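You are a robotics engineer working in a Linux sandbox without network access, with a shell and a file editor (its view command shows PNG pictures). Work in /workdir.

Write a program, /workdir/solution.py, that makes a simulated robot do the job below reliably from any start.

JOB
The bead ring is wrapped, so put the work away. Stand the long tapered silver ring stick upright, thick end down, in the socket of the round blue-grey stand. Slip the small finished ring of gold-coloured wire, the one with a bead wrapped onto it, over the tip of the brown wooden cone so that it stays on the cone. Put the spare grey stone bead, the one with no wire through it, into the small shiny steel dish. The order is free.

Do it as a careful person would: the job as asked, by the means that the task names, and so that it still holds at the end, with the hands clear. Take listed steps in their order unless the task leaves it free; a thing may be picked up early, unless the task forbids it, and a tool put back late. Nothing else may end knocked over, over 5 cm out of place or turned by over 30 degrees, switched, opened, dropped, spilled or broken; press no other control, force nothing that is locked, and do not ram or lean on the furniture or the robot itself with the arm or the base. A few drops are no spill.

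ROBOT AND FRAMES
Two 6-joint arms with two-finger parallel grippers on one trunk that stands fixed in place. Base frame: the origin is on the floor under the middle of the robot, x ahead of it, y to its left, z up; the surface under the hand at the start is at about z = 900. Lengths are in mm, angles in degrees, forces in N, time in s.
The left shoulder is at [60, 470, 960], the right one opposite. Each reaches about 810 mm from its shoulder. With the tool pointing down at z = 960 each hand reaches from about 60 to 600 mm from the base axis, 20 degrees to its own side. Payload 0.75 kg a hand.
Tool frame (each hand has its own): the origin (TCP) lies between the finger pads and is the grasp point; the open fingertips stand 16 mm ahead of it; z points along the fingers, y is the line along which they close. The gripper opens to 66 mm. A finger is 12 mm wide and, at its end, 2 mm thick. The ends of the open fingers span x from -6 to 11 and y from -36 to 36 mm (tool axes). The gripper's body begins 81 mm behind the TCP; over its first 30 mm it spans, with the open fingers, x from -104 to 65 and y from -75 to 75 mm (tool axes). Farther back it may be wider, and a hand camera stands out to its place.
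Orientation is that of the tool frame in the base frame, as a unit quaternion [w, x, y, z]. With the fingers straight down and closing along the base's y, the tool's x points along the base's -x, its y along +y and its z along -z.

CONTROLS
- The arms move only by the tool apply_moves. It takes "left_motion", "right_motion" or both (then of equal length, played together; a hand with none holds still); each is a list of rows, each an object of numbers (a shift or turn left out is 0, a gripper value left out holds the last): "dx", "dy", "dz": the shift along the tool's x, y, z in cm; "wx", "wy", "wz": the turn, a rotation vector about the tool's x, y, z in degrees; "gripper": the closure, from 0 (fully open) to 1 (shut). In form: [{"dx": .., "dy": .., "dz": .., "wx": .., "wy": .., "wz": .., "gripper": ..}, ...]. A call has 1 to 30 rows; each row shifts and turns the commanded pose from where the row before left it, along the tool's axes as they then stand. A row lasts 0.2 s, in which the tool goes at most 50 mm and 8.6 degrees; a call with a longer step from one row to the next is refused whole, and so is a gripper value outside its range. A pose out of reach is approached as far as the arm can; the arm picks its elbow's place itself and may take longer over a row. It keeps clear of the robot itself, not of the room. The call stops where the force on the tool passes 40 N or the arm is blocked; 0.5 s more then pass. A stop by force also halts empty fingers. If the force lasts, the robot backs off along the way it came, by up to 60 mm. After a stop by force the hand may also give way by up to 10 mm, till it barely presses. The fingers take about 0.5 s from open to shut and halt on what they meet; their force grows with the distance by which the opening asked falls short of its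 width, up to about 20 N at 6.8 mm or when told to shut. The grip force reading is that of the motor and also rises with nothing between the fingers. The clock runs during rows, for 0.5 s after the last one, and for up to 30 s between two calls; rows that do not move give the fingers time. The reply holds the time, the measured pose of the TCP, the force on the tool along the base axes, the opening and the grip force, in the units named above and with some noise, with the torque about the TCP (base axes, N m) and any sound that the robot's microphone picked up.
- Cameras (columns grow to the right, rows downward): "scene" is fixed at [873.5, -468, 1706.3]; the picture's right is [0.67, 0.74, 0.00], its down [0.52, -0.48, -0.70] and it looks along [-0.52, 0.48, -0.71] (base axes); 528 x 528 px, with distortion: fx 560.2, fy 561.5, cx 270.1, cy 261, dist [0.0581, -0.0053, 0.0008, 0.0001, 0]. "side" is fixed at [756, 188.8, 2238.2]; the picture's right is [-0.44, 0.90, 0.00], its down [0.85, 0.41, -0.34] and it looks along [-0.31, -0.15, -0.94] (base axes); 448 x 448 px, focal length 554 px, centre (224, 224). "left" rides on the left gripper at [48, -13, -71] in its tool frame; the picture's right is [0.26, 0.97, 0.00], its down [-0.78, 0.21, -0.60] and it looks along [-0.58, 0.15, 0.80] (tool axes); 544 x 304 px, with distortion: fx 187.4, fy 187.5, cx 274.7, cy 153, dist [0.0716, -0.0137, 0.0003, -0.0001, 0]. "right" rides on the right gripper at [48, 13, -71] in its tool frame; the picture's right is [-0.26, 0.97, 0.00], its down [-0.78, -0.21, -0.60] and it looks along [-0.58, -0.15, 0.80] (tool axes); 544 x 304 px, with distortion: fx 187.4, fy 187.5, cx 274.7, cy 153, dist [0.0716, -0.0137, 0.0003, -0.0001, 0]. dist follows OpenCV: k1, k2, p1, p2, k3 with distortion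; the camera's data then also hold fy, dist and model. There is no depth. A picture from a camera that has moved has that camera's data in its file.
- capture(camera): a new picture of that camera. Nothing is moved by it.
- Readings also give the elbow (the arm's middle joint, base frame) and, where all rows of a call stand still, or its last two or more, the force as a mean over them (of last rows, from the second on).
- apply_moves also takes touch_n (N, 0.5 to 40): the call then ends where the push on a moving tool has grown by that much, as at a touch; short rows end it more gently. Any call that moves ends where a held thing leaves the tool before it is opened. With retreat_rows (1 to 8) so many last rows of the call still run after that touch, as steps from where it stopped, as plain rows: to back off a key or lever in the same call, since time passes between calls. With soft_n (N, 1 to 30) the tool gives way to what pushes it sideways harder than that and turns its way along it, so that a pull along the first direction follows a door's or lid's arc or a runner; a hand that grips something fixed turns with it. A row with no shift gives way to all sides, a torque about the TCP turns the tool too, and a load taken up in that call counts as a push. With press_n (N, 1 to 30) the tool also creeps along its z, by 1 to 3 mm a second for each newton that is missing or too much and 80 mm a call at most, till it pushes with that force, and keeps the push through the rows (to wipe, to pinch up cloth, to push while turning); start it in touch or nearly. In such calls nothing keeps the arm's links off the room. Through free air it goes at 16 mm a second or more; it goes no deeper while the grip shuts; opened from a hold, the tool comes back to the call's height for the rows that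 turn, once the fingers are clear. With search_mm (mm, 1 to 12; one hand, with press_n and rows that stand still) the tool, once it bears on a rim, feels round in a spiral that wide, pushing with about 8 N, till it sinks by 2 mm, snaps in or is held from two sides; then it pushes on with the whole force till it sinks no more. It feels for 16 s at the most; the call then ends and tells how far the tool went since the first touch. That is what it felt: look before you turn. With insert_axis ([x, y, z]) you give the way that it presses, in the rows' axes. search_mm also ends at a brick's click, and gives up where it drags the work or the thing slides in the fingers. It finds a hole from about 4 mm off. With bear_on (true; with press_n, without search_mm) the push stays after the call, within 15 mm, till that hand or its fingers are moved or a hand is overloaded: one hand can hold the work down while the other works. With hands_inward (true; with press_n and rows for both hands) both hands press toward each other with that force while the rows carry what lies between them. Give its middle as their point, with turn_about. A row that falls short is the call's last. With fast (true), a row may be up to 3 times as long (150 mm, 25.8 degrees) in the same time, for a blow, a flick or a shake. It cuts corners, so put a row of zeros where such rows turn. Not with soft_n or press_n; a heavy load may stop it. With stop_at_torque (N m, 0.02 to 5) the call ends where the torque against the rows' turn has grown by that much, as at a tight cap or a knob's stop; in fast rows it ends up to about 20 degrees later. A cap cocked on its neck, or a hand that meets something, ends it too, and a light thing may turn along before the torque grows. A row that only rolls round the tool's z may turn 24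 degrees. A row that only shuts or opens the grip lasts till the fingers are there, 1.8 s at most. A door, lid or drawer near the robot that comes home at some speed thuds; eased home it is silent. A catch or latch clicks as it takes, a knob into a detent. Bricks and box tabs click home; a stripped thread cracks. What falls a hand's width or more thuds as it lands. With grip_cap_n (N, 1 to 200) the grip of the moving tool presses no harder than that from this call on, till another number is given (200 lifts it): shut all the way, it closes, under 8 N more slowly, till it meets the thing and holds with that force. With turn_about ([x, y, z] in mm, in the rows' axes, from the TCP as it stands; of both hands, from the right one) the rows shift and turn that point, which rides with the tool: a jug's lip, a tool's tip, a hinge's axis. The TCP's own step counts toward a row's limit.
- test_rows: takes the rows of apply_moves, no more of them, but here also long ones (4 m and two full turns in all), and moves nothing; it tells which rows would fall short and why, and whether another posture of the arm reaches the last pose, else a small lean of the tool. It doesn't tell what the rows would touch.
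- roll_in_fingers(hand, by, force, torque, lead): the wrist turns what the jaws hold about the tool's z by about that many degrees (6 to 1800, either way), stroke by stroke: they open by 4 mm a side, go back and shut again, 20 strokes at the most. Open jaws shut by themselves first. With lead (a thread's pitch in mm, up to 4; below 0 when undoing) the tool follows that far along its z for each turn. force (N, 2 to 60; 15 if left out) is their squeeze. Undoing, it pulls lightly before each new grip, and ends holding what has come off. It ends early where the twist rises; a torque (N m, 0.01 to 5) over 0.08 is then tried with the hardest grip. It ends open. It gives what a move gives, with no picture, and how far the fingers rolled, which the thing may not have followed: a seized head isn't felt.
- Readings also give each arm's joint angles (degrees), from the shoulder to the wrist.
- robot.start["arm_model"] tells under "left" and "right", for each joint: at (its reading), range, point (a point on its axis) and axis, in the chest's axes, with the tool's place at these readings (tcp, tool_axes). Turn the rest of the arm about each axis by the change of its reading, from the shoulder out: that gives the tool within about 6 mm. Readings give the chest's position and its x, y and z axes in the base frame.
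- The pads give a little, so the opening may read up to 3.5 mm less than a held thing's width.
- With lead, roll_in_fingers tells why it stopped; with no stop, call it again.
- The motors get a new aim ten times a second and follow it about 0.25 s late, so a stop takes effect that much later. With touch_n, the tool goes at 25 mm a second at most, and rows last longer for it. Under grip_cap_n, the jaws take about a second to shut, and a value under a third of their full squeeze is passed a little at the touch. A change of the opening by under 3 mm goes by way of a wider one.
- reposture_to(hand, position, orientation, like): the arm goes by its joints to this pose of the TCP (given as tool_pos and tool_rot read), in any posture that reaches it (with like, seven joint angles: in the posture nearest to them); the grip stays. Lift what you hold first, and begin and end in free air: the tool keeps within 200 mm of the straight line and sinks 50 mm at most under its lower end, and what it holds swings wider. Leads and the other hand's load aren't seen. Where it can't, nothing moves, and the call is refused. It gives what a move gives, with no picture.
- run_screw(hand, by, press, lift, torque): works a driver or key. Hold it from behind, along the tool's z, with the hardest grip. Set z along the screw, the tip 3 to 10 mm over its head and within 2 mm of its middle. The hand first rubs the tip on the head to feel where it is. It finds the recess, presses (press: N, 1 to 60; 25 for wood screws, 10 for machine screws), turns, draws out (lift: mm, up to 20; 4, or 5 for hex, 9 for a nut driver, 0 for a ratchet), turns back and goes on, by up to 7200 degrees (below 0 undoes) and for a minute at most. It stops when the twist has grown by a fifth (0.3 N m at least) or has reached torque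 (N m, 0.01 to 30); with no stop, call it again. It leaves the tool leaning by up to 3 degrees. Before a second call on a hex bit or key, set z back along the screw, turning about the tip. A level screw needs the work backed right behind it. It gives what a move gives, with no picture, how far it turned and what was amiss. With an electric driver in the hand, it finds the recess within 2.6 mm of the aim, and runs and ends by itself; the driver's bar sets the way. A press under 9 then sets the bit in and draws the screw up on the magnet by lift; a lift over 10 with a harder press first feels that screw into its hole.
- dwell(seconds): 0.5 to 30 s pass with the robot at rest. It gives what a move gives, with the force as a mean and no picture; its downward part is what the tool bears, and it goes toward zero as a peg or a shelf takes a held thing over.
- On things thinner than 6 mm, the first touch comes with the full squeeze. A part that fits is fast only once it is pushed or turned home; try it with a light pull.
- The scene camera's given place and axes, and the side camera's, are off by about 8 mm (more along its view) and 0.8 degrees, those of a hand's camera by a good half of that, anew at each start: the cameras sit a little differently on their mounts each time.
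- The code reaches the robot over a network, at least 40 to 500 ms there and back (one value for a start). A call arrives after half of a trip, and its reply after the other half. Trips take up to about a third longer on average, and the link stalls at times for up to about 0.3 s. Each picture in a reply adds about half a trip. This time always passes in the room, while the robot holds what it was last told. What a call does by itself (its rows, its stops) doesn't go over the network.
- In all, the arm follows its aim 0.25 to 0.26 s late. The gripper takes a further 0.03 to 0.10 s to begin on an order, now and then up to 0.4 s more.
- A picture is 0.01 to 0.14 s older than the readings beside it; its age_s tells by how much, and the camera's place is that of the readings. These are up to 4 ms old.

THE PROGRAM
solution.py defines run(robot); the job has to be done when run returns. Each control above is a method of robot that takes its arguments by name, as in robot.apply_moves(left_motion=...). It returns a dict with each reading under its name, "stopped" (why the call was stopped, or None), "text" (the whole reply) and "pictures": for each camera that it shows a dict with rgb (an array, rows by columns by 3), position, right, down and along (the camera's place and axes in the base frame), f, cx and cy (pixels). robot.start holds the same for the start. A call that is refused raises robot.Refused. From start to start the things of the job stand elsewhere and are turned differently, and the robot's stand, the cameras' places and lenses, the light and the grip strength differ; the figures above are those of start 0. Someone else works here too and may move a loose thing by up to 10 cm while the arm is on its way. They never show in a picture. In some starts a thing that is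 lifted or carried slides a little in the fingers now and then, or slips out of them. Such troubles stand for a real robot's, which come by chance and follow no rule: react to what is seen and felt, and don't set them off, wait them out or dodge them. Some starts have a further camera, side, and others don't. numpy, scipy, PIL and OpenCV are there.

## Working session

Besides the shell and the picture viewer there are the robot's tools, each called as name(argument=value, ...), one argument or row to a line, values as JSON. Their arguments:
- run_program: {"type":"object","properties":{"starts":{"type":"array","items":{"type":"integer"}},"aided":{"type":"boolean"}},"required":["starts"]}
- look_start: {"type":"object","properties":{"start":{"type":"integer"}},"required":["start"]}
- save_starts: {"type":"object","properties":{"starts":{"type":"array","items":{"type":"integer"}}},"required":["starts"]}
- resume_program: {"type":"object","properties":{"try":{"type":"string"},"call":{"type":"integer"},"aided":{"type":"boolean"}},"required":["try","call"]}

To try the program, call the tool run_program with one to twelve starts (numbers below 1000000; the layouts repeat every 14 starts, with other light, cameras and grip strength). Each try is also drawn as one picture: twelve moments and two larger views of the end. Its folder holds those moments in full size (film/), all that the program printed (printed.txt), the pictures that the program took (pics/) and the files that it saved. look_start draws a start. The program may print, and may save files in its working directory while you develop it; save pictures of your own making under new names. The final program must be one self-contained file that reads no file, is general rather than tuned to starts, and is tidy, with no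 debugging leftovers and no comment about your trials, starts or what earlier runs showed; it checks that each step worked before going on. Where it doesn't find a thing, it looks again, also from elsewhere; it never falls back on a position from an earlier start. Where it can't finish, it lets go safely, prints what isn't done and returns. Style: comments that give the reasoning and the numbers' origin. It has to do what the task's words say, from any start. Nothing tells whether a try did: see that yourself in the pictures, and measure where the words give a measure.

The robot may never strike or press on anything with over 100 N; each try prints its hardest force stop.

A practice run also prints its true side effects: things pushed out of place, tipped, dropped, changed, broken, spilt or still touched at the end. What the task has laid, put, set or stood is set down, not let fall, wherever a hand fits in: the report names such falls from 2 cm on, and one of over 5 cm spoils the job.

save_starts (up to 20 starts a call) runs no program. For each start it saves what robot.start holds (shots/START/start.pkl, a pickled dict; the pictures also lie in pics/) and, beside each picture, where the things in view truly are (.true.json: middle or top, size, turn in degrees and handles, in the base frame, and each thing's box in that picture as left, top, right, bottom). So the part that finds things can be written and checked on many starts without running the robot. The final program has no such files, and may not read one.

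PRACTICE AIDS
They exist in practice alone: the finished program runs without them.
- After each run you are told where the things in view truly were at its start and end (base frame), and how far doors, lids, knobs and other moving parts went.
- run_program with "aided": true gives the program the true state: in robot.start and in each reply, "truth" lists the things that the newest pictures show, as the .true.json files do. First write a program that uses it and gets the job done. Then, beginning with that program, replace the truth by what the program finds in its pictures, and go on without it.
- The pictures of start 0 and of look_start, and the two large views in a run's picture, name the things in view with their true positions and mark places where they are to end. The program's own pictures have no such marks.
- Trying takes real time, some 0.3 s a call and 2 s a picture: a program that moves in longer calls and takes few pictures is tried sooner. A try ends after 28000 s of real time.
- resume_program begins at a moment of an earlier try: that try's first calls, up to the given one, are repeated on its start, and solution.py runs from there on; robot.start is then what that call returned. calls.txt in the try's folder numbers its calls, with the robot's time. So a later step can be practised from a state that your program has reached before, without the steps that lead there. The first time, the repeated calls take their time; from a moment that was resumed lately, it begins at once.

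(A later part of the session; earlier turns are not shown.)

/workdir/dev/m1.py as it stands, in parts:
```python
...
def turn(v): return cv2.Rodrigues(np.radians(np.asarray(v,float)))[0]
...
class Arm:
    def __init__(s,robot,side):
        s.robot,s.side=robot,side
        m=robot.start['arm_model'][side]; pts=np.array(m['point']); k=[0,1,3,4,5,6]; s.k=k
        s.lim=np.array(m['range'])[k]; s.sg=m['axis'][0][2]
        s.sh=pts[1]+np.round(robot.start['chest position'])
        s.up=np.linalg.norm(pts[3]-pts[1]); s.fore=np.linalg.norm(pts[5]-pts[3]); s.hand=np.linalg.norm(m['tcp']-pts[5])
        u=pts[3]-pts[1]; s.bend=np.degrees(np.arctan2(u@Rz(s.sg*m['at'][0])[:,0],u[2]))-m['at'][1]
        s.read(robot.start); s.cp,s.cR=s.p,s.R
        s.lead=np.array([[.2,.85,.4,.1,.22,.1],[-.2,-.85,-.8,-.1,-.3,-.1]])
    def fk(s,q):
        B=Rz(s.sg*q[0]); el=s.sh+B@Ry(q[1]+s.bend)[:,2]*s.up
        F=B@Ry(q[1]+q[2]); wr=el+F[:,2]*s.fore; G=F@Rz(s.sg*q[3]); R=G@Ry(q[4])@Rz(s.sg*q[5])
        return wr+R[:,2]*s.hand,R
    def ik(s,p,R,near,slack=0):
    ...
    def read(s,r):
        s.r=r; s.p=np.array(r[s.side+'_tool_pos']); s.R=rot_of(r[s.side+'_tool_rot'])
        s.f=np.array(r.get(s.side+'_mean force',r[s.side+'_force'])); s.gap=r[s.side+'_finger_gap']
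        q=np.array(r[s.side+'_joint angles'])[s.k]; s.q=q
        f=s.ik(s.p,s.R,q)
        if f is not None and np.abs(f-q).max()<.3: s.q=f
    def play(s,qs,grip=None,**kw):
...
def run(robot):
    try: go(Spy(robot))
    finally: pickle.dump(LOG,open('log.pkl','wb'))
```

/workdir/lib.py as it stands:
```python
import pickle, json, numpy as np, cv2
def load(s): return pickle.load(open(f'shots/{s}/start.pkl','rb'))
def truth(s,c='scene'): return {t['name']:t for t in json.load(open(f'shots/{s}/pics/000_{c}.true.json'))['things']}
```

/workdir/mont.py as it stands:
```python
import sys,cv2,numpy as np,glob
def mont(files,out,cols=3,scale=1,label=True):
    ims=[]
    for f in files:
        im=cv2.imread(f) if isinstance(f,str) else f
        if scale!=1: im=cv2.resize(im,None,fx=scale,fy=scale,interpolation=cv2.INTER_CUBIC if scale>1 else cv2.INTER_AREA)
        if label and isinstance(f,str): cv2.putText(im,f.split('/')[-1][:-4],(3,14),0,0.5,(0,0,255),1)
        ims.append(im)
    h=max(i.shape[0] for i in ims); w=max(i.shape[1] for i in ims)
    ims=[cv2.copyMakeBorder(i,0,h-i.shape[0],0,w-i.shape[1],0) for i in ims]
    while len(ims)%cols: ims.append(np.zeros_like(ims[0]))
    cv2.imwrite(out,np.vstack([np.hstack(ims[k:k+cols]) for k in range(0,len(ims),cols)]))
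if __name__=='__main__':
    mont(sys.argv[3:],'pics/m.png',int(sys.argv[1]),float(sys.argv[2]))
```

View /workdir/pics/m1.png

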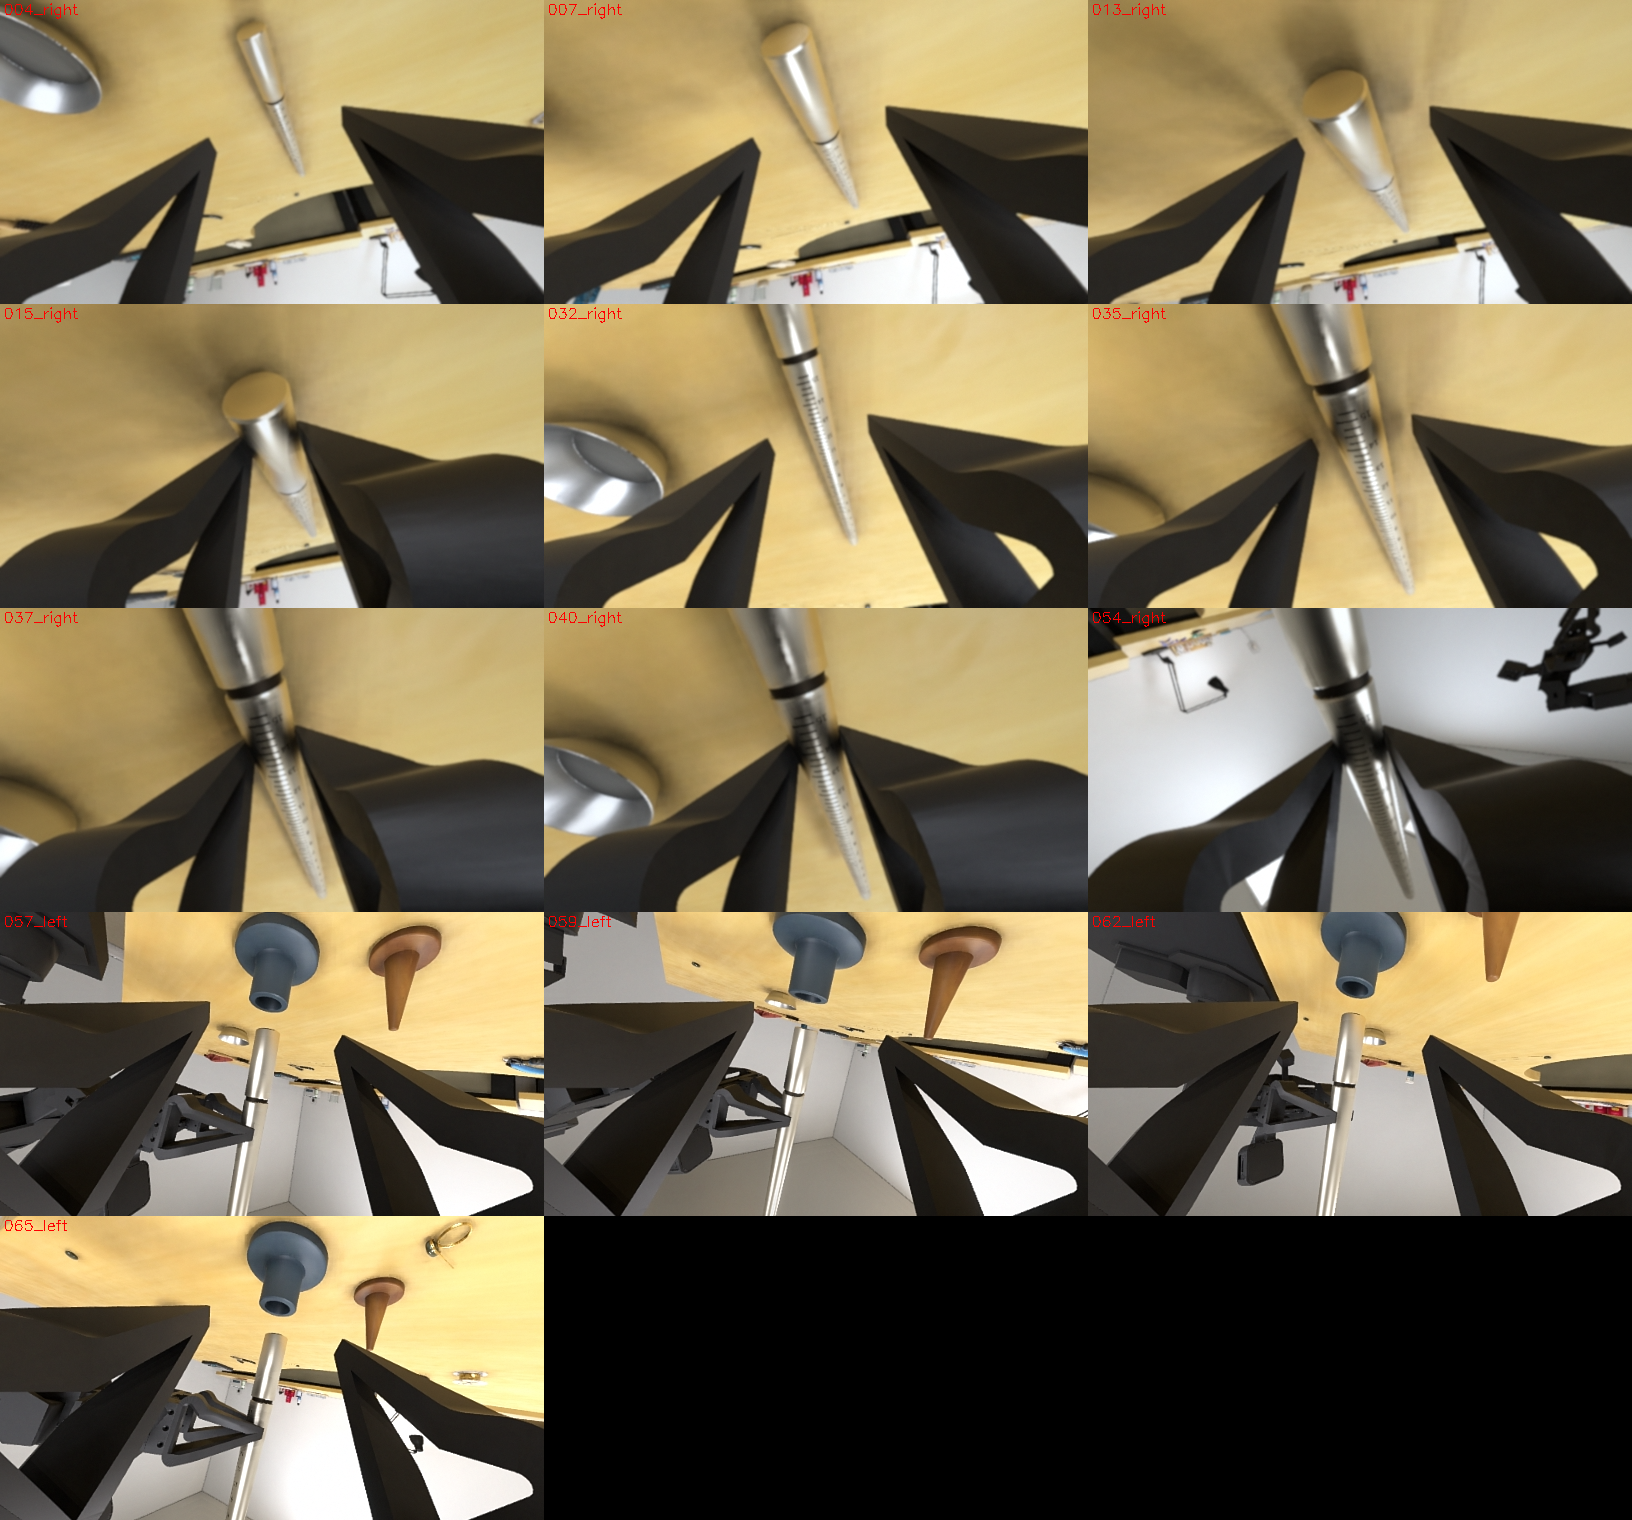

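View /workdir/pics/m.png

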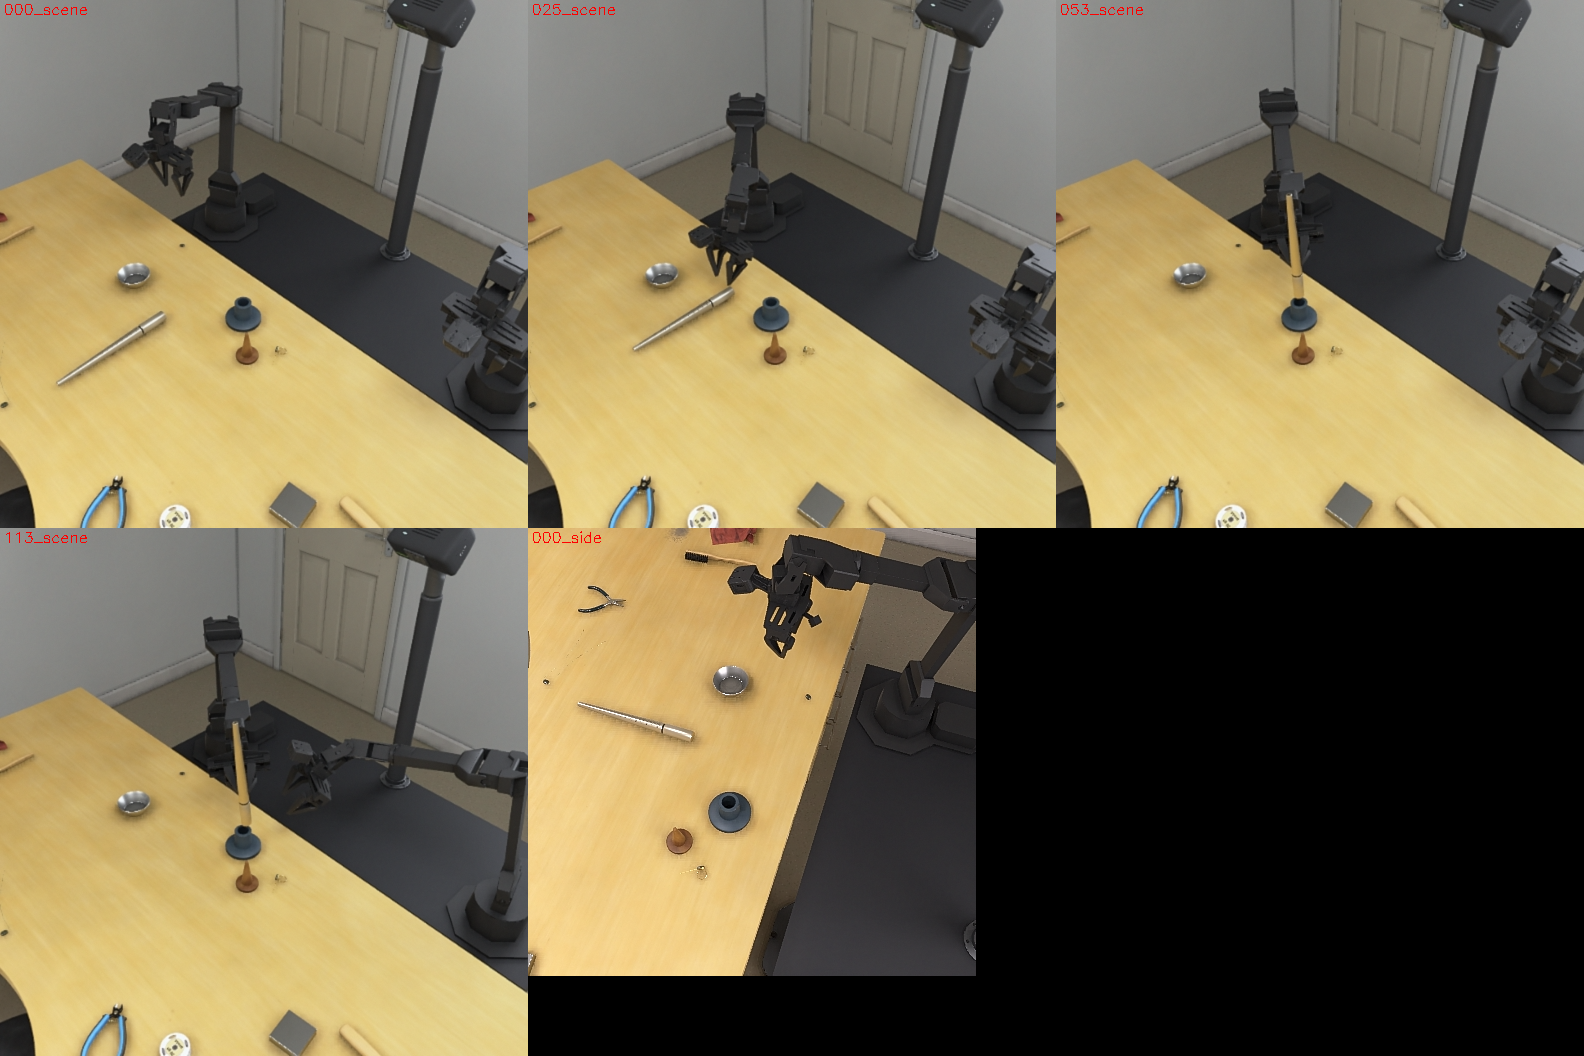

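```bash
cd /workdir; cat > an6.py <<'E'
import sys,pickle,numpy as np
exec(open('dev/m1.py').read().split('def run(robot)')[0])
log=pickle.load(open(sys.argv[1]+'/log.pkl','rb'))
class F: start=log[0][2]
A={s:Arm(F,s) for s in ('left','right')}
print(A['right'].lim)
for n,kw,r in log[1:]:
    if n!='apply_moves': continue
    for s,a in A.items():
        rows=kw.get(s+'_motion')
        if not rows: continue
        qs=[]
        for row in rows:
            a.cp=a.cp+a.cR@np.array([row.get(k,0)*10 for k in('dx','dy','dz')]); a.cR=a.cR@turn([row.get(k,0) for k in ('wx','wy','wz')])
            qs.append(a.ik(a.cp,a.cR,a.q))
        q0=a.q.copy(); a.read(r)
        raw=np.array(r[s+'_joint angles'])
        if s=='right' and r['time']>70: print(f"{r['time']:.1f} q={a.q.round(2)} moved={(a.q-q0).round(2)} peak-q={(qs[-3]-a.q).round(2)} last-q={(qs[-1]-a.q).round(2)}",raw[2])
E
python3 an6.py runs/005_start1; cat an3.py
```

```text
[[-175.  175.]
 [-104.   70.]
 [   2.  178.]
 [-175.  175.]
 [-105.  126.]
 [-175.  175.]]
71.1 q=[ 53.1  -1.1 126.9   0.5 -35.9  -0.8] moved=[  0.03  -3.47  11.6   -0.64 -23.7    0.36] peak-q=[-0.04 -2.    0.22 -0.19 -0.44  0.94] last-q=[-0.04 -0.85 -0.16 -0.28 -0.25  0.79] 0.0
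73.0 q=[ 53.16  -0.54 126.82   0.48 -35.63  -0.79] moved=[ 0.06  0.56 -0.08 -0.02  0.27  0.01] peak-q=[-0.1  -0.07 -0.63 -0.51 -0.29  1.43] last-q=[-0.1  -1.11 -0.37 -0.51 -0.47  1.03] 0.0
74.9 q=[ 53.07  -0.57 126.5   -0.66 -35.78   0.43] moved=[-0.09 -0.03 -0.32 -1.14 -0.15  1.22] peak-q=[-0.01 -1.05 -0.67  0.16 -0.56  0.71] last-q=[-0.01 -1.05 -0.3   0.39 -0.41  0.07] 0.0
76.7 q=[ 53.22  -0.56 126.34   0.71 -35.75  -0.83] moved=[ 0.15  0.01 -0.16  1.37  0.04 -1.26] peak-q=[-0.03 -0.02 -0.64 -0.55 -0.47  0.55] last-q=[-0.16 -1.06 -0.24 -0.65 -0.47  1.11] 0.0
99.8 q=[ 53.48  -0.78 126.57   0.22 -36.27   0.04] moved=[ 0.26 -0.21  0.23 -0.49 -0.52  0.87] peak-q=[ 0.17 -0.84  0.17  0.33 -0.31  0.33] last-q=[ 0.06 -0.84 -0.24  0.37 -0.16 -0.06] 0.0
101.7 q=[ 53.7   -0.5  126.53   0.91 -35.78  -1.06] moved=[ 0.22  0.28 -0.04  0.69  0.49 -1.1 ] peak-q=[ 0.07 -0.02 -0.2   0.14 -0.42  0.42] last-q=[-0.08 -1.12 -0.2  -0.07 -0.52  0.66] 0.0
103.5 q=[ 53.66  -0.54 126.48   0.67 -35.65  -0.39] moved=[-0.04 -0.04 -0.06 -0.25  0.13  0.67] peak-q=[-0.07 -1.1  -0.15  0.16 -0.83  0.34] last-q=[-0.07 -1.1  -0.15  0.16 -0.77  0.17] 0.0
105.4 q=[ 53.74  -0.45 126.46   0.98 -35.98  -0.69] moved=[ 0.08  0.08 -0.01  0.32 -0.33 -0.29] peak-q=[-0.15 -1.18  0.27  0.05 -0.88  0.19] last-q=[-0.15 -1.18 -0.13 -0.16 -0.63  0.3 ] 0.0
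107.3 q=[ 53.6  -0.7 126.5   0.5 -36.7  -0.7] moved=[-0.14 -0.25  0.04 -0.48 -0.72 -0.01] peak-q=[-0.14 -2.02  0.34  0.09  0.06  0.3 ] last-q=[-0.   -0.94 -0.12  0.28  0.06  0.3 ] 0.0
109.1 q=[ 52.96  -0.44 127.06  -0.54 -36.55   0.28] moved=[-0.64  0.26  0.56 -1.04  0.15  0.98] peak-q=[-0.13 -0.07  0.05  0.25 -0.    0.36] last-q=[-0.01 -1.12 -0.46  0.35 -0.25  0.24] 0.0
111.0 q=[ 53.    -0.79 126.88   0.33 -36.35  -0.31] moved=[ 0.05 -0.35 -0.18  0.87  0.2  -0.59] peak-q=[-0.05 -1.85 -0.88 -0.33  0.05  0.7 ] last-q=[-0.05 -0.82 -0.44 -0.38 -0.28  0.8 ] 0.0
112.9 q=[ 53.09  -0.44 126.67  -0.01 -36.23   0.19] moved=[ 0.08  0.35 -0.21 -0.35  0.12  0.5 ] peak-q=[-0.13 -0.06 -0.77 -0.26  0.03  0.56] last-q=[-0.13 -1.04 -0.31 -0.33 -0.32  0.56] 0.0
114.8 q=[ 52.78  -0.68 126.86  -0.71 -36.15   0.5 ] moved=[-0.3  -0.24  0.19 -0.7   0.08  0.31] peak-q=[ 0.05 -1.82 -0.01  0.26 -0.38  0.26] last-q=[ 0.17 -0.86 -0.46  0.24 -0.38  0.26] 0.0
116.6 q=[ 53.06  -0.51 126.85  -0.19 -36.15   0.33] moved=[ 0.27  0.16 -0.01  0.53 -0.   -0.17] peak-q=[ 0.08 -0.02 -0.94 -0.16 -0.38  0.43] last-q=[-0.01 -0.96 -0.51 -0.06 -0.38  0.43] 0.0
118.5 q=[ 53.05  -0.93 126.34  -0.25 -35.59   0.21] moved=[-0.   -0.42 -0.51 -0.07  0.56 -0.13] peak-q=[-0.1  -1.57 -0.94  0.1  -0.09  0.46] last-q=[-0.04 -0.65 -0.45 -0.02 -0.45  0.49] 0.0
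120.4 q=[ 52.71  -0.7  126.35  -1.09 -35.7    0.95] moved=[-0.34  0.23  0.02 -0.83 -0.11  0.75] peak-q=[ 0.14  0.14 -0.47  0.81 -0.74 -0.26] last-q=[ 0.26 -0.73 -0.47  0.81 -0.4  -0.26] 0.0
122.2 q=[ 52.98  -0.52 126.31  -0.31 -35.61   0.44] moved=[ 0.27  0.18 -0.05  0.77  0.09 -0.52] peak-q=[ 0.18  0.   -0.42 -0.08 -0.49  0.23] last-q=[ 0.12 -0.88 -0.42  0.04 -0.49  0.26] 0.0
124.1 q=[ 52.95  -0.56 126.36  -0.37 -35.91   0.34] moved=[-0.03 -0.04  0.05 -0.06 -0.3  -0.1 ] peak-q=[ 0.15 -1.76 -0.48  0.02 -0.53  0.17] last-q=[ 0.15 -0.9  -0.48  0.13 -0.19  0.24] 0.0
126.0 q=[ 53.42  -0.51 125.86   0.56 -35.35  -0.64] moved=[ 0.47  0.04 -0.49  0.93  0.56 -0.97] peak-q=[ 0.14  0.37 -0.83 -0.13 -0.44  0.51] last-q=[ 0.07 -0.54 -0.34 -0.08 -0.73  0.61] 0.0
127.9 q=[ 53.6    0.17 125.86   1.17 -36.18  -0.66] moved=[ 0.19  0.68  0.    0.61 -0.83 -0.02] peak-q=[-0.14  0.01  0.18 -0.68 -0.33  0.82] last-q=[-0.14 -1.06 -0.29 -0.76 -0.12  0.78] 0.0
129.8 q=[ 53.72  -0.13 126.02   0.45 -36.04  -0.26] moved=[ 0.12 -0.3   0.16 -0.72  0.14  0.4 ] peak-q=[-0.31 -1.94  0.13 -0.47  0.06  0.74] last-q=[-0.26 -0.94 -0.39 -0.3  -0.07  0.55] 0.0
131.6 q=[ 53.4  -0.2 126.    0.8 -35.6  -0.8] moved=[-0.32 -0.07 -0.02  0.35  0.44 -0.54] peak-q=[-0.34 -0.89 -0.39 -0.66 -0.2   0.87] last-q=[-0.11 -0.89 -0.39 -0.66 -0.39  1.05] 0.0
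133.5 q=[ 53.17  -0.18 125.9   -0.62 -35.62   0.47] moved=[-0.23  0.02 -0.1  -1.42 -0.02  1.27] peak-q=[ 0.11 -0.91 -0.3   0.58 -0.61  0.1 ] last-q=[ 0.11 -0.91 -0.3   0.76 -0.47  0.01] 0.0
135.4 q=[ 53.21   0.22 125.99   0.19 -36.06   0.1 ] moved=[ 0.04  0.4   0.09  0.81 -0.45 -0.37] peak-q=[ 0.34  0.1   0.2   0.48 -0.8   0.01] last-q=[ 0.11 -0.92 -0.31  0.5  -0.57 -0.06] 0.0
137.3 q=[ 53.5    0.14 125.97   0.57 -36.01  -0.49] moved=[ 0.29 -0.07 -0.02  0.38  0.06 -0.59] peak-q=[ 0.25 -0.85 -0.27  0.3  -0.99  0.27] last-q=[-0.09 -0.85 -0.27  0.27 -0.72  0.29] 0.0
139.1 q=[ 53.5    0.35 126.     1.36 -36.35  -1.1 ] moved=[ 0.    0.2   0.03  0.8  -0.34 -0.6 ] peak-q=[-0.45 -0.04  0.23 -0.59 -0.89  0.96] last-q=[-0.14 -1.05 -0.29 -0.58 -0.5   0.96] 0.0
141.1 q=[ 53.26   0.29 125.91   0.29 -36.71  -0.12] moved=[-0.24 -0.05 -0.09 -1.08 -0.36  0.98] peak-q=[-0.31 -2.05 -0.16 -0.02  0.28  0.48] last-q=[ 0.05 -1.07 -0.16  0.25 -0.09  0.23] 0.0
143.0 q=[ 53.45   0.12 126.02   0.6  -35.85  -0.52] moved=[ 0.18 -0.18  0.11  0.32  0.86 -0.4 ] peak-q=[ 0.28 -1.97  0.3   0.25 -0.12  0.3 ] last-q=[-0.06 -0.94 -0.27  0.02 -0.73  0.5 ] 0.0
145.0 q=[ 53.36   0.58 126.27   0.44 -36.62  -0.25] moved=[-0.09  0.46  0.24 -0.16 -0.77  0.28] peak-q=[ 0.   -0.04  0.2  -0.1  -1.1   0.49] last-q=[ 0.   -1.06 -0.38  0.1  -0.57  0.32] 0.0
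146.8 q=[ 53.69   0.3  126.13   1.28 -37.16  -1.03] moved=[ 0.33 -0.28 -0.13  0.84 -0.54 -0.78] peak-q=[-0.33 -1.82 -0.85 -0.74 -0.06  0.89] last-q=[-0.33 -0.81 -0.29 -0.74 -0.06  1.04] 0.0
148.7 q=[ 53.3   0.4 126.1   0.7 -37.   -0.4] moved=[-0.39  0.1  -0.03 -0.58  0.16  0.63] peak-q=[-0.27  0.15 -0.24 -0.36  0.31  0.76] last-q=[ 0.06 -0.81 -0.24 -0.16 -0.22  0.75] 0.0
150.6 q=[ 53.24   0.76 126.22  -0.37 -36.48   0.55] moved=[-0.06  0.36  0.12 -1.07  0.52  0.95] peak-q=[ 0.48 -0.14  0.19  0.53  0.01 -0.18] last-q=[ 0.17 -1.12 -0.36  0.78 -0.59 -0.18] 0.0
152.4 q=[ 53.62   0.37 126.17   1.07 -36.8    0.01] moved=[ 0.39 -0.39 -0.05  1.44 -0.33 -0.54] peak-q=[ 0.26 -1.79 -0.34 -0.16 -0.92  0.34] last-q=[-0.14 -0.86 -0.34 -0.25 -0.36  0.36] 0.0
154.3 q=[ 54.04  -0.34 126.46   1.93 -35.77  -1.2 ] moved=[ 0.42 -0.71  0.29  0.86  1.03 -1.21] peak-q=[ 0.5  -1.63  0.14 -0.06 -0.39  0.16] last-q=[ 0.16 -0.72 -0.4  -0.02 -0.93  0.25] 0.0
156.2 q=[ 54.08  -0.12 126.18   1.03 -36.79  -1.02] moved=[ 0.03  0.22 -0.27 -0.9  -1.02  0.18] peak-q=[ 0.59  0.03 -0.68  0.88 -0.59 -0.22] last-q=[ 0.21 -0.84 -0.16  0.83 -0.16 -0.07] 0.0
158.0 q=[ 54.46  -0.1  126.29   2.32 -36.22  -1.69] moved=[ 0.39  0.02  0.11  1.28  0.58 -0.67] peak-q=[ 0.35 -0.86  0.32 -0.27 -0.14 -0.02] last-q=[-0.1  -0.86 -0.16 -0.05 -0.47  0.37] 0.0
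159.9 q=[ 54.27  -0.14 126.4    2.35 -36.21  -1.5 ] moved=[-0.2  -0.04  0.11  0.03  0.    0.19] peak-q=[-0.43 -0.82  0.28 -0.01 -0.51  0.63] last-q=[-0.03 -0.82 -0.22 -0.32 -0.51  0.28] 0.0
161.8 q=[ 54.37  -0.14 126.31   1.67 -36.15  -1.6 ] moved=[ 0.1  -0.   -0.09 -0.68  0.06 -0.11] peak-q=[-0.16 -0.82 -0.14  0.17 -0.89  0.39] last-q=[-0.16 -0.82 -0.14  0.11 -0.57  0.39] 0.0
163.7 q=[ 54.2   -0.45 126.06   2.23 -35.34  -1.67] moved=[-0.17 -0.3  -0.26  0.56  0.8  -0.06] peak-q=[-0.33 -1.75 -0.64 -0.3  -0.43  0.32] last-q=[ 0.09 -0.89 -0.14 -0.21 -0.81  0.32] 0.0
165.5 q=[ 54.24  -0.45 126.24   1.15 -35.83  -1.22] moved=[ 0.03 -0.01  0.18 -1.08 -0.49  0.45] peak-q=[ 0.5  -0.9   0.2   0.9  -0.8  -0.13] last-q=[ 0.1  -0.9  -0.29  0.76 -0.48 -0.13] 0.0
167.4 q=[ 54.45  -0.43 125.86   2.71 -35.6   -2.1 ] moved=[ 0.22  0.02 -0.38  1.56  0.23 -0.88] peak-q=[-0.07 -0.92 -0.43 -0.69 -0.34  0.4 ] last-q=[-0.07 -0.92  0.04 -0.37 -0.62  0.74] 0.0
169.3 q=[ 54.33  -0.45 126.04   2.12 -35.61  -1.54] moved=[-0.13 -0.01  0.18 -0.59 -0.01  0.56] peak-q=[-0.38 -1.78  0.41  0.32 -0.63  0.68] last-q=[ 0.06 -0.91 -0.   -0.14 -0.63  0.42] 0.0
# fit camera poses + profiles from pictures with known thing positions
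for f in ('base','kin','vis'): exec(open(f'dev/{f}.py').read())
from lib import *
from mont import mont
np.set_printoptions(suppress=True,linewidth=200)
PROF={'ring stick stand':np.array([(45,0),(45,10),(22,15),(20.5,18),(20.5,60)],float),'ring cone':np.array([(27,0),(27,7),(13,8),(3,78)],float)}
def masks(cam):
    im=cv2.GaussianBlur(cam.img,(0,0),1); R,G,B=im[...,0],im[...,1],im[...,2]
    return {'ring stick stand':(B-R>8)&(B>1.12*R),'ring cone':(R>1.42*G)&(R>1.8*B)&(R>45)}
def edge(cam,uv,n,reach):
    t=np.arange(-reach-2,reach+2.01,.5); S=cam.sample(uv[:,None]+n[:,None]*t[None,:,None])
    y=(S[...,0]+S[...,1])/2
    g=y[:,4:]-y[:,:-4]; t=t[2:-2]
    k=np.clip((g*np.exp(-(t/reach)**2/2)).argmax(1),1,len(t)-2); i=np.arange(len(k))
    a,b,c=g[i,k-1],g[i,k],g[i,k+1]
    off=t[k]+.5*np.clip((a-c)/np.minimum(2*(a-2*b+c),-1e-6),-1,1)
    out=cam.sample((uv+n*(off[:,None]+3))[:,None])[:,0]; ins=cam.sample((uv+n*(off[:,None]-2.5))[:,None])[:,0]
    ok=(b>15)&(out[:,0]>100)&(out[:,0]>1.25*out[:,2])&cam.inside(uv,4)
    return off,ok,ins
def measure(cam,T,reach):
    M=[]
    for k,p in PROF.items():
        o=np.array([*T[k]['centre'][:2],900.]); I,F,A,_,m=outline(p,cam.p-o)
        X=surf(p,I,F,A)+o
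        if ((X-cam.p)@cam.R)[:,2].min()<10: continue
        uv=cam.px(X); n=unit(cam.px(X+.1*m)-uv)
        Tn=unit(cam.px(X+.1*_)-uv); n2=np.c_[-Tn[:,1],Tn[:,0]]; n=n2*np.sign((n2*n).sum(1))[:,None]
        off,ok,ins=edge(cam,uv,n,reach)
        ok&=(ins[:,2]>ins[:,0]*.8) if 'stand' in k else (ins[:,0]>1.2*ins[:,1])
        M.append((k,o,I[ok],F[ok],A[ok],(uv+n*off[:,None])[ok],n[ok]))
    return M
def resid(cam,M,prof):
    return np.concatenate([((cam.px(surf(prof[k],I,F,A)+o)-uv)*n).sum(1) for k,o,I,F,A,uv,n in M]+[np.zeros(0)])
def pert(cam,x): return cam.moved(cam.p+cam.R@x[:3],cam.R@rv2R(np.radians(x[3:6])))
def init(cam,T):
    # coarse: rotation about a point near the TCP, by mask overlap
    mk={k:cv2.GaussianBlur(v.astype(np.float32),(0,0),3) for k,v in masks(cam).items()}
    pts={}
    for k,p in PROF.items():
        o=np.array([*T[k]['centre'][:2],900.]); I,F,A,_,m=outline(p,cam.p-o); X=surf(p,I,F,A)+o
        if ((X-cam.p)@cam.R)[:,2].min()>10: pts[k]=(X-3*m,X+4*m)
    rng=np.random.default_rng(0); best=np.zeros(6); bs=-9
    def sc(x):
        c=pert(cam,x); s=0
        for k,(a,b) in pts.items():
            ua,ub=c.px(a),c.px(b); s+=((c.sample(ua[:,None],mk[k])[:,0]-c.sample(ub[:,None],mk[k])[:,0])*c.inside(ua)*c.inside(ub)).mean()
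        return s-0.002*((x/[6,6,6,3,3,3])**2).sum()
    for sg,n in ((1,800),(.4,300),(.15,300)):
        for i in range(n):
            x=(best if sg<1 else 0)+sg*rng.normal(size=6)*[6,6,6,3,3,3]; s=sc(x)
            if s>bs: bs,best=s,x
    return best
def fitcam(cam,T,x=None):
    x=init(cam,T) if x is None else x
    for reach in (6,4,2.5,2):
        M=measure(pert(cam,x),T,reach)
        x=least_squares(lambda x:np.r_[resid(pert(cam,x),M,PROF),.5*x/[8,8,8,4,4,4]],x,loss='cauchy',f_scale=.5 if reach<5 else 2).x
    r=resid(pert(cam,x),M,PROF)
    return x,M,r
def draw(cam,T,sc=1):
    im=cv2.resize(cam.rgb[...,::-1],None,fx=sc,fy=sc,interpolation=cv2.INTER_CUBIC)
    for k,p in PROF.items():
        o=np.array([*T[k]['centre'][:2],900]); I,F,A,_,_=outline(p,cam.p-o)
        X=surf(np.array(p,float),I,F,A)+o
        if ((X-cam.p)@cam.R)[:,2].min()<10: continue
        for u in cam.px(X): cv2.circle(im,tuple(((u+.5)*sc-.5).round().astype(int)),1 if sc>1 else 0,(0,0,255),-1)
    return im
if __name__=='__main__':
    out=[];ims=[]
    for run,s,n in (('003_start0',0,4),('004_start4',4,11),('004_start2',2,11),('004_start1',1,11)):
        L=pickle.load(open(f'runs/{run}/log.pkl','rb'))
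        for e in [e for e in L if e['tag']=='snap'][:n]:
            T=truth(s); T.update(things(e['r']))
            cam=Cam(e['r']['pictures'][e['side']]); x,M,r=fitcam(cam,T); c=pert(cam,x)
            l=e['last']; R=rot_of(l[e['side']+'_tool_rot']); p=np.array(l[e['side']+'_tool_pos'])
            dR=c.R@cam.R.T; ptrue=c.p+dR@(p-cam.p)
            w=np.degrees(cv2.Rodrigues(dR)[0].ravel())
            print(s,[len(m[2]) for m in M],'rms %.2f'%np.median(np.abs(r)),'rot(tool)',(R.T@w).round(1),'rot(base)',w.round(1),'tcp(tool)',(R.T@(ptrue-p)).round(1),'tcp(base)',(ptrue-p).round(1),np.round(l[e['side']+'_joint angles']),T['ring stick stand']['centre'])
            out.append((cam,T,x,M)); ims.append(draw(c,T))
    pickle.dump(out,open('fit3.pkl','wb')); mont(ims[:18],'pics/m.png',3)
```

```bash
cd /workdir; cat > an6.py <<'E'
import sys,pickle,numpy as np
exec(open('dev/m1.py').read().split('def run(robot)')[0])
log=pickle.load(open(sys.argv[1]+'/log.pkl','rb'))
for n,kw,r in log[1:]:
    if n!='apply_moves': continue
    if 70<r['time']<112: print(r['time'],list(kw),r['right_joint angles'],r['right_tool_pos'],r['right_tool_rot'])
    if 101<r['time']<104: print(r['text']); print(kw)
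E
python3 an6.py runs/005_start1; sed -n 50,72p runs/005_start1/calls.txt | cut -c1-200
```

```text
71.1 ['right_motion'] [53.1, -1.1, 0.0, 126.9, 0.5, -35.9, -0.8] [358.9, -73.3, 1086.6] [0.635, -0.316, 0.631, 0.314]
73.0 ['right_motion'] [53.1, -0.6, 0.0, 126.8, 0.5, -35.6, -0.7] [359.6, -71.8, 1080.8] [0.631, -0.319, 0.636, 0.311]
74.9 ['right_motion'] [53.1, -0.6, 0.0, 126.4, -0.7, -35.7, 0.4] [358.9, -70.1, 1084.1] [0.631, -0.319, 0.632, 0.317]
76.7 ['right_motion'] [53.2, -0.6, 0.0, 126.3, 0.6, -35.7, -0.9] [360.4, -70.6, 1085.1] [0.634, -0.316, 0.633, 0.313]
82.7 ['left_motion'] [53.2, -0.7, 0.0, 126.4, 0.7, -35.7, -0.9] [360.1, -70.8, 1085.4] [0.634, -0.317, 0.632, 0.313]
86.4 ['left_motion'] [53.2, -0.7, 0.0, 126.4, 0.7, -35.7, -0.9] [360.0, -70.8, 1085.6] [0.634, -0.316, 0.632, 0.313]
91.1 ['left_motion'] [53.2, -0.7, 0.0, 126.4, 0.7, -35.7, -0.9] [359.9, -70.8, 1086.1] [0.635, -0.316, 0.632, 0.313]
97.7 ['left_motion'] [53.2, -0.8, 0.0, 126.4, 0.7, -35.7, -0.9] [359.6, -71.2, 1086.5] [0.635, -0.317, 0.631, 0.314]
99.8 ['right_motion'] [53.5, -0.8, 0.0, 126.5, 0.5, -36.2, -0.2] [357.1, -69.6, 1087.0] [0.634, -0.315, 0.63, 0.32]
101.7 ['right_motion'] [53.7, -0.5, 0.0, 126.5, 1.0, -35.8, -1.2] [357.1, -68.7, 1083.2] [0.632, -0.319, 0.633, 0.314]
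time: 101.7
left_tool_pos: [268.7, -5.8, 1042.3]
left_tool_rot: [0.364, 0.283, 0.879, -0.123]
left_force: [-0.8, 9.5, -2.3]
left_wrist_torque: [-0.19, 0.06, -0.14]
left_finger_gap: 66.1
left_grip_force: 0.0
left_joint angles: [76.4, 9.8, 0.0, 92.3, -38.2, 47.2, 59.3]
left_elbow: [88.3, 365.8, 1245.5]
right_tool_pos: [357.1, -68.7, 1083.2]
right_tool_rot: [0.632, -0.319, 0.633, 0.314]
right_force: [-0.9, -0.3, -3.2]
right_wrist_torque: [-0.32, 0.18, 0.02]
right_finger_gap: 22.1
right_grip_force: 32.2
right_joint angles: [53.7, -0.5, 0.0, 126.5, 1.0, -35.8, -1.2]
right_elbow: [95.5, -424.2, 1260.2]
right joints allow a turn about the tool's z of: [170.0, -170.0]
chest position: [0.0, -0.1, 960.1]
chest axes: [[1.0, 0.0, 0.0], [0.0, 1.0, 0.0], [0.0, 0.0, 1.0]]
{'right_motion': [{'dx': 0.7465506461174028, 'dy': 0.08793954624888405, 'dz': 0.1738918601475705, 'wx': -0.1734550676873451, 'wy': 0.8426751944793596, 'wz': -0.034231567773749375}, {'dx': 0.28589701537805295, 'dy': 0.013735988871036608, 'dz': 0.05260616358397444, 'wx': 0.22012805635594057, 'wy': 0.4711028778596582, 'wz': -0.21775804926837367}, {'dx': 0.0, 'dy': 0.0, 'dz': 0.0, 'wx': -9.091136552095726e-16, 'wy': -2.895381012587709e-16, 'wz': 1.0334692182802265e-16}, {'dx': 0.0, 'dy': 0.0, 'dz': 0.0, 'wx': -9.091136552095726e-16, 'wy': -2.895381012587709e-16, 'wz': 1.0334692182802265e-16}, {'dx': -0.98910837534738, 'dy': -0.08198298417626833, 'dz': -0.2435722612677969, 'wx': 0.016962444664470392, 'wy': -1.1974312411679684, 'wz': 0.081402566444834}, {'dx': 0.0, 'dy': 0.0, 'dz': 0.0, 'wx': -1.1168099042786756e-15, 'wy': -2.4664493990982077e-16, 'wz': -4.389762993384056e-16}]}
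103.5 ['right_motion'] [53.7, -0.5, 0.0, 126.5, 0.8, -35.7, -0.6] [357.0, -68.5, 1083.5] [0.63, -0.317, 0.634, 0.317]
time: 103.5
left_tool_pos: [268.7, -6.0, 1042.4]
left_tool_rot: [0.364, 0.283, 0.879, -0.123]
left_force: [-0.4, 7.5, -1.4]
left_wrist_torque: [-0.16, 0.0, -0.16]
left_finger_gap: 66.1
left_grip_force: 0.0
left_joint angles: [76.4, 9.8, 0.0, 92.2, -38.2, 47.2, 59.3]
left_elbow: [87.9, 361.6, 1244.7]
right_tool_pos: [357.0, -68.5, 1083.5]
right_tool_rot: [0.63, -0.317, 0.634, 0.317]
right_force: [-2.6, -0.4, -8.5]
right_wrist_torque: [0.38, -0.14, -0.09]
right_finger_gap: 22.1
right_grip_force: 31.8
right_joint angles: [53.7, -0.5, 0.0, 126.5, 0.8, -35.7, -0.6]
right_elbow: [95.5, -424.2, 1260.2]
right joints allow a turn about the tool's z of: [170.0, -170.0]
chest position: [0.0, -0.1, 960.1]
chest axes: [[1.0, 0.0, 0.0], [0.0, 1.0, 0.0], [0.0, 0.0, 1.0]]
{'right_motion': [{'dx': 0.017821855257984503, 'dy': 0.018533839651386746, 'dz': 0.012789935486275581, 'wx': -0.01664257479877692, 'wy': 0.05788192437984095, 'wz': 0.01073494632878774}, {'dx': -0.09597364736894962, 'dy': -0.037100748186022256, 'dz': -0.016877243766818633, 'wx': 0.03310152346242132, 'wy': -0.253972463447296, 'wz': 0.3246718933563185}, {'dx': 0.0, 'dy': 0.0, 'dz': 0.0, 'wx': 8.662101982771717e-16, 'wy': 9.327314469113889e-17, 'wz': -1.2604617472131239e-17}, {'dx': 0.0, 'dy': 0.0, 'dz': 0.0, 'wx': 8.662101982771717e-16, 'wy': 9.327314469113889e-17, 'wz': -1.2604617472131239e-17}, {'dx': 0.01904918657311999, 'dy': 1.7517194307502195e-05, 'dz': -9.080626988350545e-06, 'wx': -0.00013268745954859803, 'wy': 0.05462490516087721, 'wz': -0.1729740795783455}, {'dx': 0.0, 'dy': 0.0, 'dz': 0.0, 'wx': 2.742968215624032e-15, 'wy': -2.0614173055234942e-17, 'wz': -7.847000882905483e-17}]}
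105.4 ['right_motion'] [53.7, -0.5, 0.0, 126.5, 0.8, -35.9, -0.6] [357.1, -68.3, 1084.0] [0.632, -0.316, 0.633, 0.317]
107.3 ['right_motion'] [53.6, -0.7, 0.0, 126.5, 0.5, -36.7, -0.7] [357.3, -69.4, 1088.1] [0.637, -0.316, 0.626, 0.319]
109.1 ['right_motion'] [52.9, -0.5, 0.0, 127.0, -0.7, -36.3, 0.3] [359.0, -72.0, 1081.3] [0.632, -0.318, 0.632, 0.316]
111.0 ['right_motion'] [53.0, -0.8, 0.0, 126.8, 0.4, -36.2, -0.5] [360.0, -73.0, 1085.0] [0.635, -0.314, 0.632, 0.315]
50 91.1 s apply_moves
51 91.3 s capture
52 97.7 s apply_moves
53 97.8 s capture
54 99.8 s apply_moves
55 101.7 s apply_moves
56 103.5 s apply_moves
57 105.4 s apply_moves
58 107.3 s apply_moves
59 109.1 s apply_moves
60 111.0 s apply_moves
61 112.9 s apply_moves
62 114.8 s apply_moves
63 116.6 s apply_moves
64 118.5 s apply_moves
65 120.4 s apply_moves
66 122.2 s apply_moves
67 124.1 s apply_moves
68 126.0 s apply_moves
69 127.9 s apply_moves
70 129.8 s apply_moves
71 131.6 s apply_moves
72 133.5 s apply_moves
```

```bash
cd /workdir; cat > dev/e4.py <<'E'
def go(robot):
    s0=pickle.load(open('/workdir/shots/1/start.pkl','rb')) if False else None
    st=dict(robot.start); print(list(st))
    st.setdefault('arm_model',MODEL)
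    robot.start=st
    R=Arm(robot,'right')
    c=R.q.copy(); R.cp,R.cR=R.fk(c)
    raw=lambda: np.array(R.r['right_joint angles'])[R.k]
    print(raw())
    for j in (3,5,0,4,2,1):
        d=.15 if j not in(1,2) else .25
        for u in [1]*7+[-1]*14+[1]*7:
            c[j]+=u*d; R.play([c.copy(),c.copy()])
            print(j,'%.2f'%c[j],(raw()-c).round(2),raw(),R.p)
E
python3 - <<'E'
from lib import *
m=load(1)['arm_model']
import json
def conv(o):
    if isinstance(o,dict): return {k:conv(v) for k,v in o.items()}
    if isinstance(o,np.ndarray): return o.tolist()
    return o
open('dev/model.py','w').write('MODEL='+repr(conv(m))+'\n')
print(conv(m)['right'])
E
cat dev/m1.py dev/model.py dev/e4.py > solution.py; grep -n "" runs/005_start1/calls.txt | sed -n 38,48p
```

```text
{'at': [23.3, -8.33, 0.0, 81.35, -0.15, 107.42, 23.22], 'range': [[-175.0, 175.0], [-104.0, 70.0], [0.0, 0.0], [2.0, 178.0], [-175.0, 175.0], [-105.0, 126.0], [-175.0, 175.0]], 'point': [[60.0, -470.0, -48.1], [60.0, -470.0, 0.0], [60.0, -470.0, 0.0], [74.2, -463.9, 305.5], [249.9, -388.2, 363.9], [337.7, -350.4, 393.1], [337.1, -350.9, 288.3]], 'axis': [[0.0, 0.0, 1.0], [-0.3956, 0.9184, 0.0], [0.0, 0.0, 0.0], [-0.3956, 0.9184, 0.0], [0.8784, 0.3784, 0.292], [-0.3949, 0.9187, -0.0025], [-0.0061, -0.0053, -1.0]], 'slides': [False, False, False, False, False, False, False], 'tcp': [336.6, -351.4, 193.3], 'tool_axes': [[-1.0, 0.0002, 0.0053], [0.0001, 1.0, -0.0053], [-0.0053, -0.0053, -1.0]]}
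38:38 61.1 s capture
39:39 67.8 s apply_moves
40:40 71.1 s apply_moves
41:41 73.0 s apply_moves
42:42 74.9 s apply_moves
43:43 76.7 s apply_moves
44:44 76.9 s capture
45:45 77.1 s capture
46:46 82.7 s apply_moves
47:47 82.9 s capture
48:48 86.4 s apply_moves
```

resume_program(
  try="005_start1",
  call=43,
  aided=true,
)

```text
start 1: the program ran to its end; ended at 257 s after 168 calls; force stops 0; side effects: ring stick is still touched; picture: runs/006_start1/film.png
truly, at the start (base frame, mm): stone bead middle [285.0, -406.0, 903.0], turned -43.0 degrees; weighing dish middle [469.0, -376.0, 915.0], turned -32.0 degrees; wrapped bead ring middle [369.0, 69.0, 904.0], turned -59.0 degrees; ring cone middle [436.0, 23.0, 939.0], turned -106.0 degrees; ring stick middle [645.0, -211.0, 910.0], turned -90.0 degrees; ring stick stand socket top [360.0, -70.0, 912.0], turned -90.0 degrees; ring stick stand middle [360.0, -70.0, 930.0], turned -90.0 degrees; rawhide mallet middle [563.0, 541.0, 919.0], turned 86.0 degrees; steel bench block middle [630.0, 350.0, 909.0], turned -82.0 degrees
truly, at the end (base frame, mm): weighing dish middle [469.0, -376.0, 915.0], turned -32.0 degrees; wrapped bead ring middle [369.0, 69.0, 904.0], turned -59.0 degrees; ring cone middle [436.0, 23.0, 939.0], turned -106.0 degrees; ring stick middle [368.0, -75.0, 1147.0], turned -37.0 degrees; ring stick stand socket top [360.0, -70.0, 912.0], turned -90.0 degrees; ring stick stand middle [360.0, -70.0, 930.0], turned -90.0 degrees; wire tail middle [396.0, 75.0, 903.0], turned -58.0 degrees; rawhide mallet middle [563.0, 541.0, 919.0], turned 86.0 degrees; steel bench block middle [630.0, 350.0, 909.0], turned -82.0 degrees
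.3   0.5 -36.   -0.4] [ 360.9  -70.3 1084.9]
1 0.92 [-0.07 -1.22 -0.09  0.38 -0.23 -0.19] [ 53.1  -0.3 126.3   0.5 -35.9  -0.4] [ 361.   -70.3 1083.9]
1 1.17 [-0.07 -1.07 -0.09  0.38 -0.43 -0.19] [ 53.1   0.1 126.3   0.5 -36.1  -0.4] [ 361.4  -69.7 1080.9]
1 0.92 [-0.07 -0.82 -0.09  0.18 -0.23 -0.19] [ 53.1   0.1 126.3   0.3 -35.9  -0.4] [ 361.8  -69.8 1080. ]
1 0.67 [-0.17 -0.57 -0.09  0.08  0.07 -0.19] [ 53.    0.1 126.3   0.2 -35.6  -0.4] [ 361.8  -69.8 1079.2]
1 0.42 [-0.17 -0.32 -0.09  0.08  0.07 -0.19] [ 53.    0.1 126.3   0.2 -35.6  -0.4] [ 361.9  -69.9 1079.2]
1 0.17 [-0.07 -0.07 -0.09  0.48 -0.13 -0.39] [ 53.1   0.1 126.3   0.6 -35.8  -0.6] [ 361.6  -69.6 1079.6]
1 -0.08 [ 0.03  0.18 -0.09  0.58 -0.13 -0.39] [ 53.2   0.1 126.3   0.7 -35.8  -0.6] [ 361.3  -69.4 1079.6]
1 -0.33 [ 0.03  0.43 -0.09  0.58  0.07 -0.39] [ 53.2   0.1 126.3   0.7 -35.6  -0.6] [ 361.2  -69.4 1079.2]
1 -0.58 [ 0.03  0.68 -0.09  0.48  0.07 -0.29] [ 53.2   0.1 126.3   0.6 -35.6  -0.5] [ 361.1  -69.3 1079.6]
1 -0.83 [ 0.03  0.83 -0.09  0.48 -0.13 -0.29] [ 53.2   0.  126.3   0.6 -35.8  -0.5] [ 361.   -69.2 1080.4]
1 -1.08 [ 0.03  0.98 -0.09  0.58 -0.13 -0.29] [ 53.2  -0.1 126.3   0.7 -35.8  -0.5] [ 361.1  -69.6 1081.9]
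1 -1.33 [ 0.03  0.73 -0.09  0.58  0.27 -0.29] [ 53.2  -0.6 126.3   0.7 -35.4  -0.5] [ 360.6  -70.5 1085.1]
1 -1.58 [ 0.03  0.68 -0.19  0.68  0.17 -0.29] [ 53.2  -0.9 126.2   0.8 -35.5  -0.5] [ 360.1  -71.2 1087.6]
1 -1.83 [-0.07  0.73 -0.19 -0.32  0.07  0.11] [ 53.1  -1.1 126.2  -0.2 -35.6  -0.1] [ 359.1  -70.7 1089.7]
1 -2.08 [-0.07  0.68 -0.19 -0.32  0.07  0.11] [ 53.1  -1.4 126.2  -0.2 -35.6  -0.1] [ 359.   -71.6 1092.2]
1 -2.33 [-0.07  0.63 -0.09 -0.32  0.07  0.11] [ 53.1  -1.7 126.3  -0.2 -35.6  -0.1] [ 358.5  -72.3 1095.3]
1 -2.08 [-0.07  0.38 -0.09 -0.32 -0.33  0.21] [ 53.1  -1.7 126.3  -0.2 -36.    0. ] [ 358.6  -72.3 1096.7]
1 -1.83 [-0.17  0.03 -0.09 -0.32 -0.33  0.31] [ 53.   -1.8 126.3  -0.2 -36.    0.1] [ 358.6  -72.4 1096.7]
1 -1.58 [-0.37 -0.22 -0.09 -0.82 -0.33  0.31] [ 52.8  -1.8 126.3  -0.7 -36.    0.1] [ 358.9  -73.1 1097. ]
1 -1.33 [-0.47 -0.47 -0.09 -1.02 -0.33  0.51] [ 52.7  -1.8 126.3  -0.9 -36.    0.3] [ 359.4  -73.6 1096.9]
1 -1.08 [-0.47 -0.72 -0.09 -1.12 -0.23  0.81] [ 52.7  -1.8 126.3  -1.  -35.9   0.6] [ 359.2  -73.6 1096.5]
1 -0.83 [-0.47 -0.97 -0.09 -1.12 -0.43  0.81] [ 52.7  -1.8 126.3  -1.  -36.1   0.6] [ 359.3  -73.3 1096.9]
1 -0.58 [-0.47 -1.22  0.01 -1.12 -0.43  0.81] [ 52.7  -1.8 126.4  -1.  -36.1   0.6] [ 359.3  -73.3 1096.6]
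```

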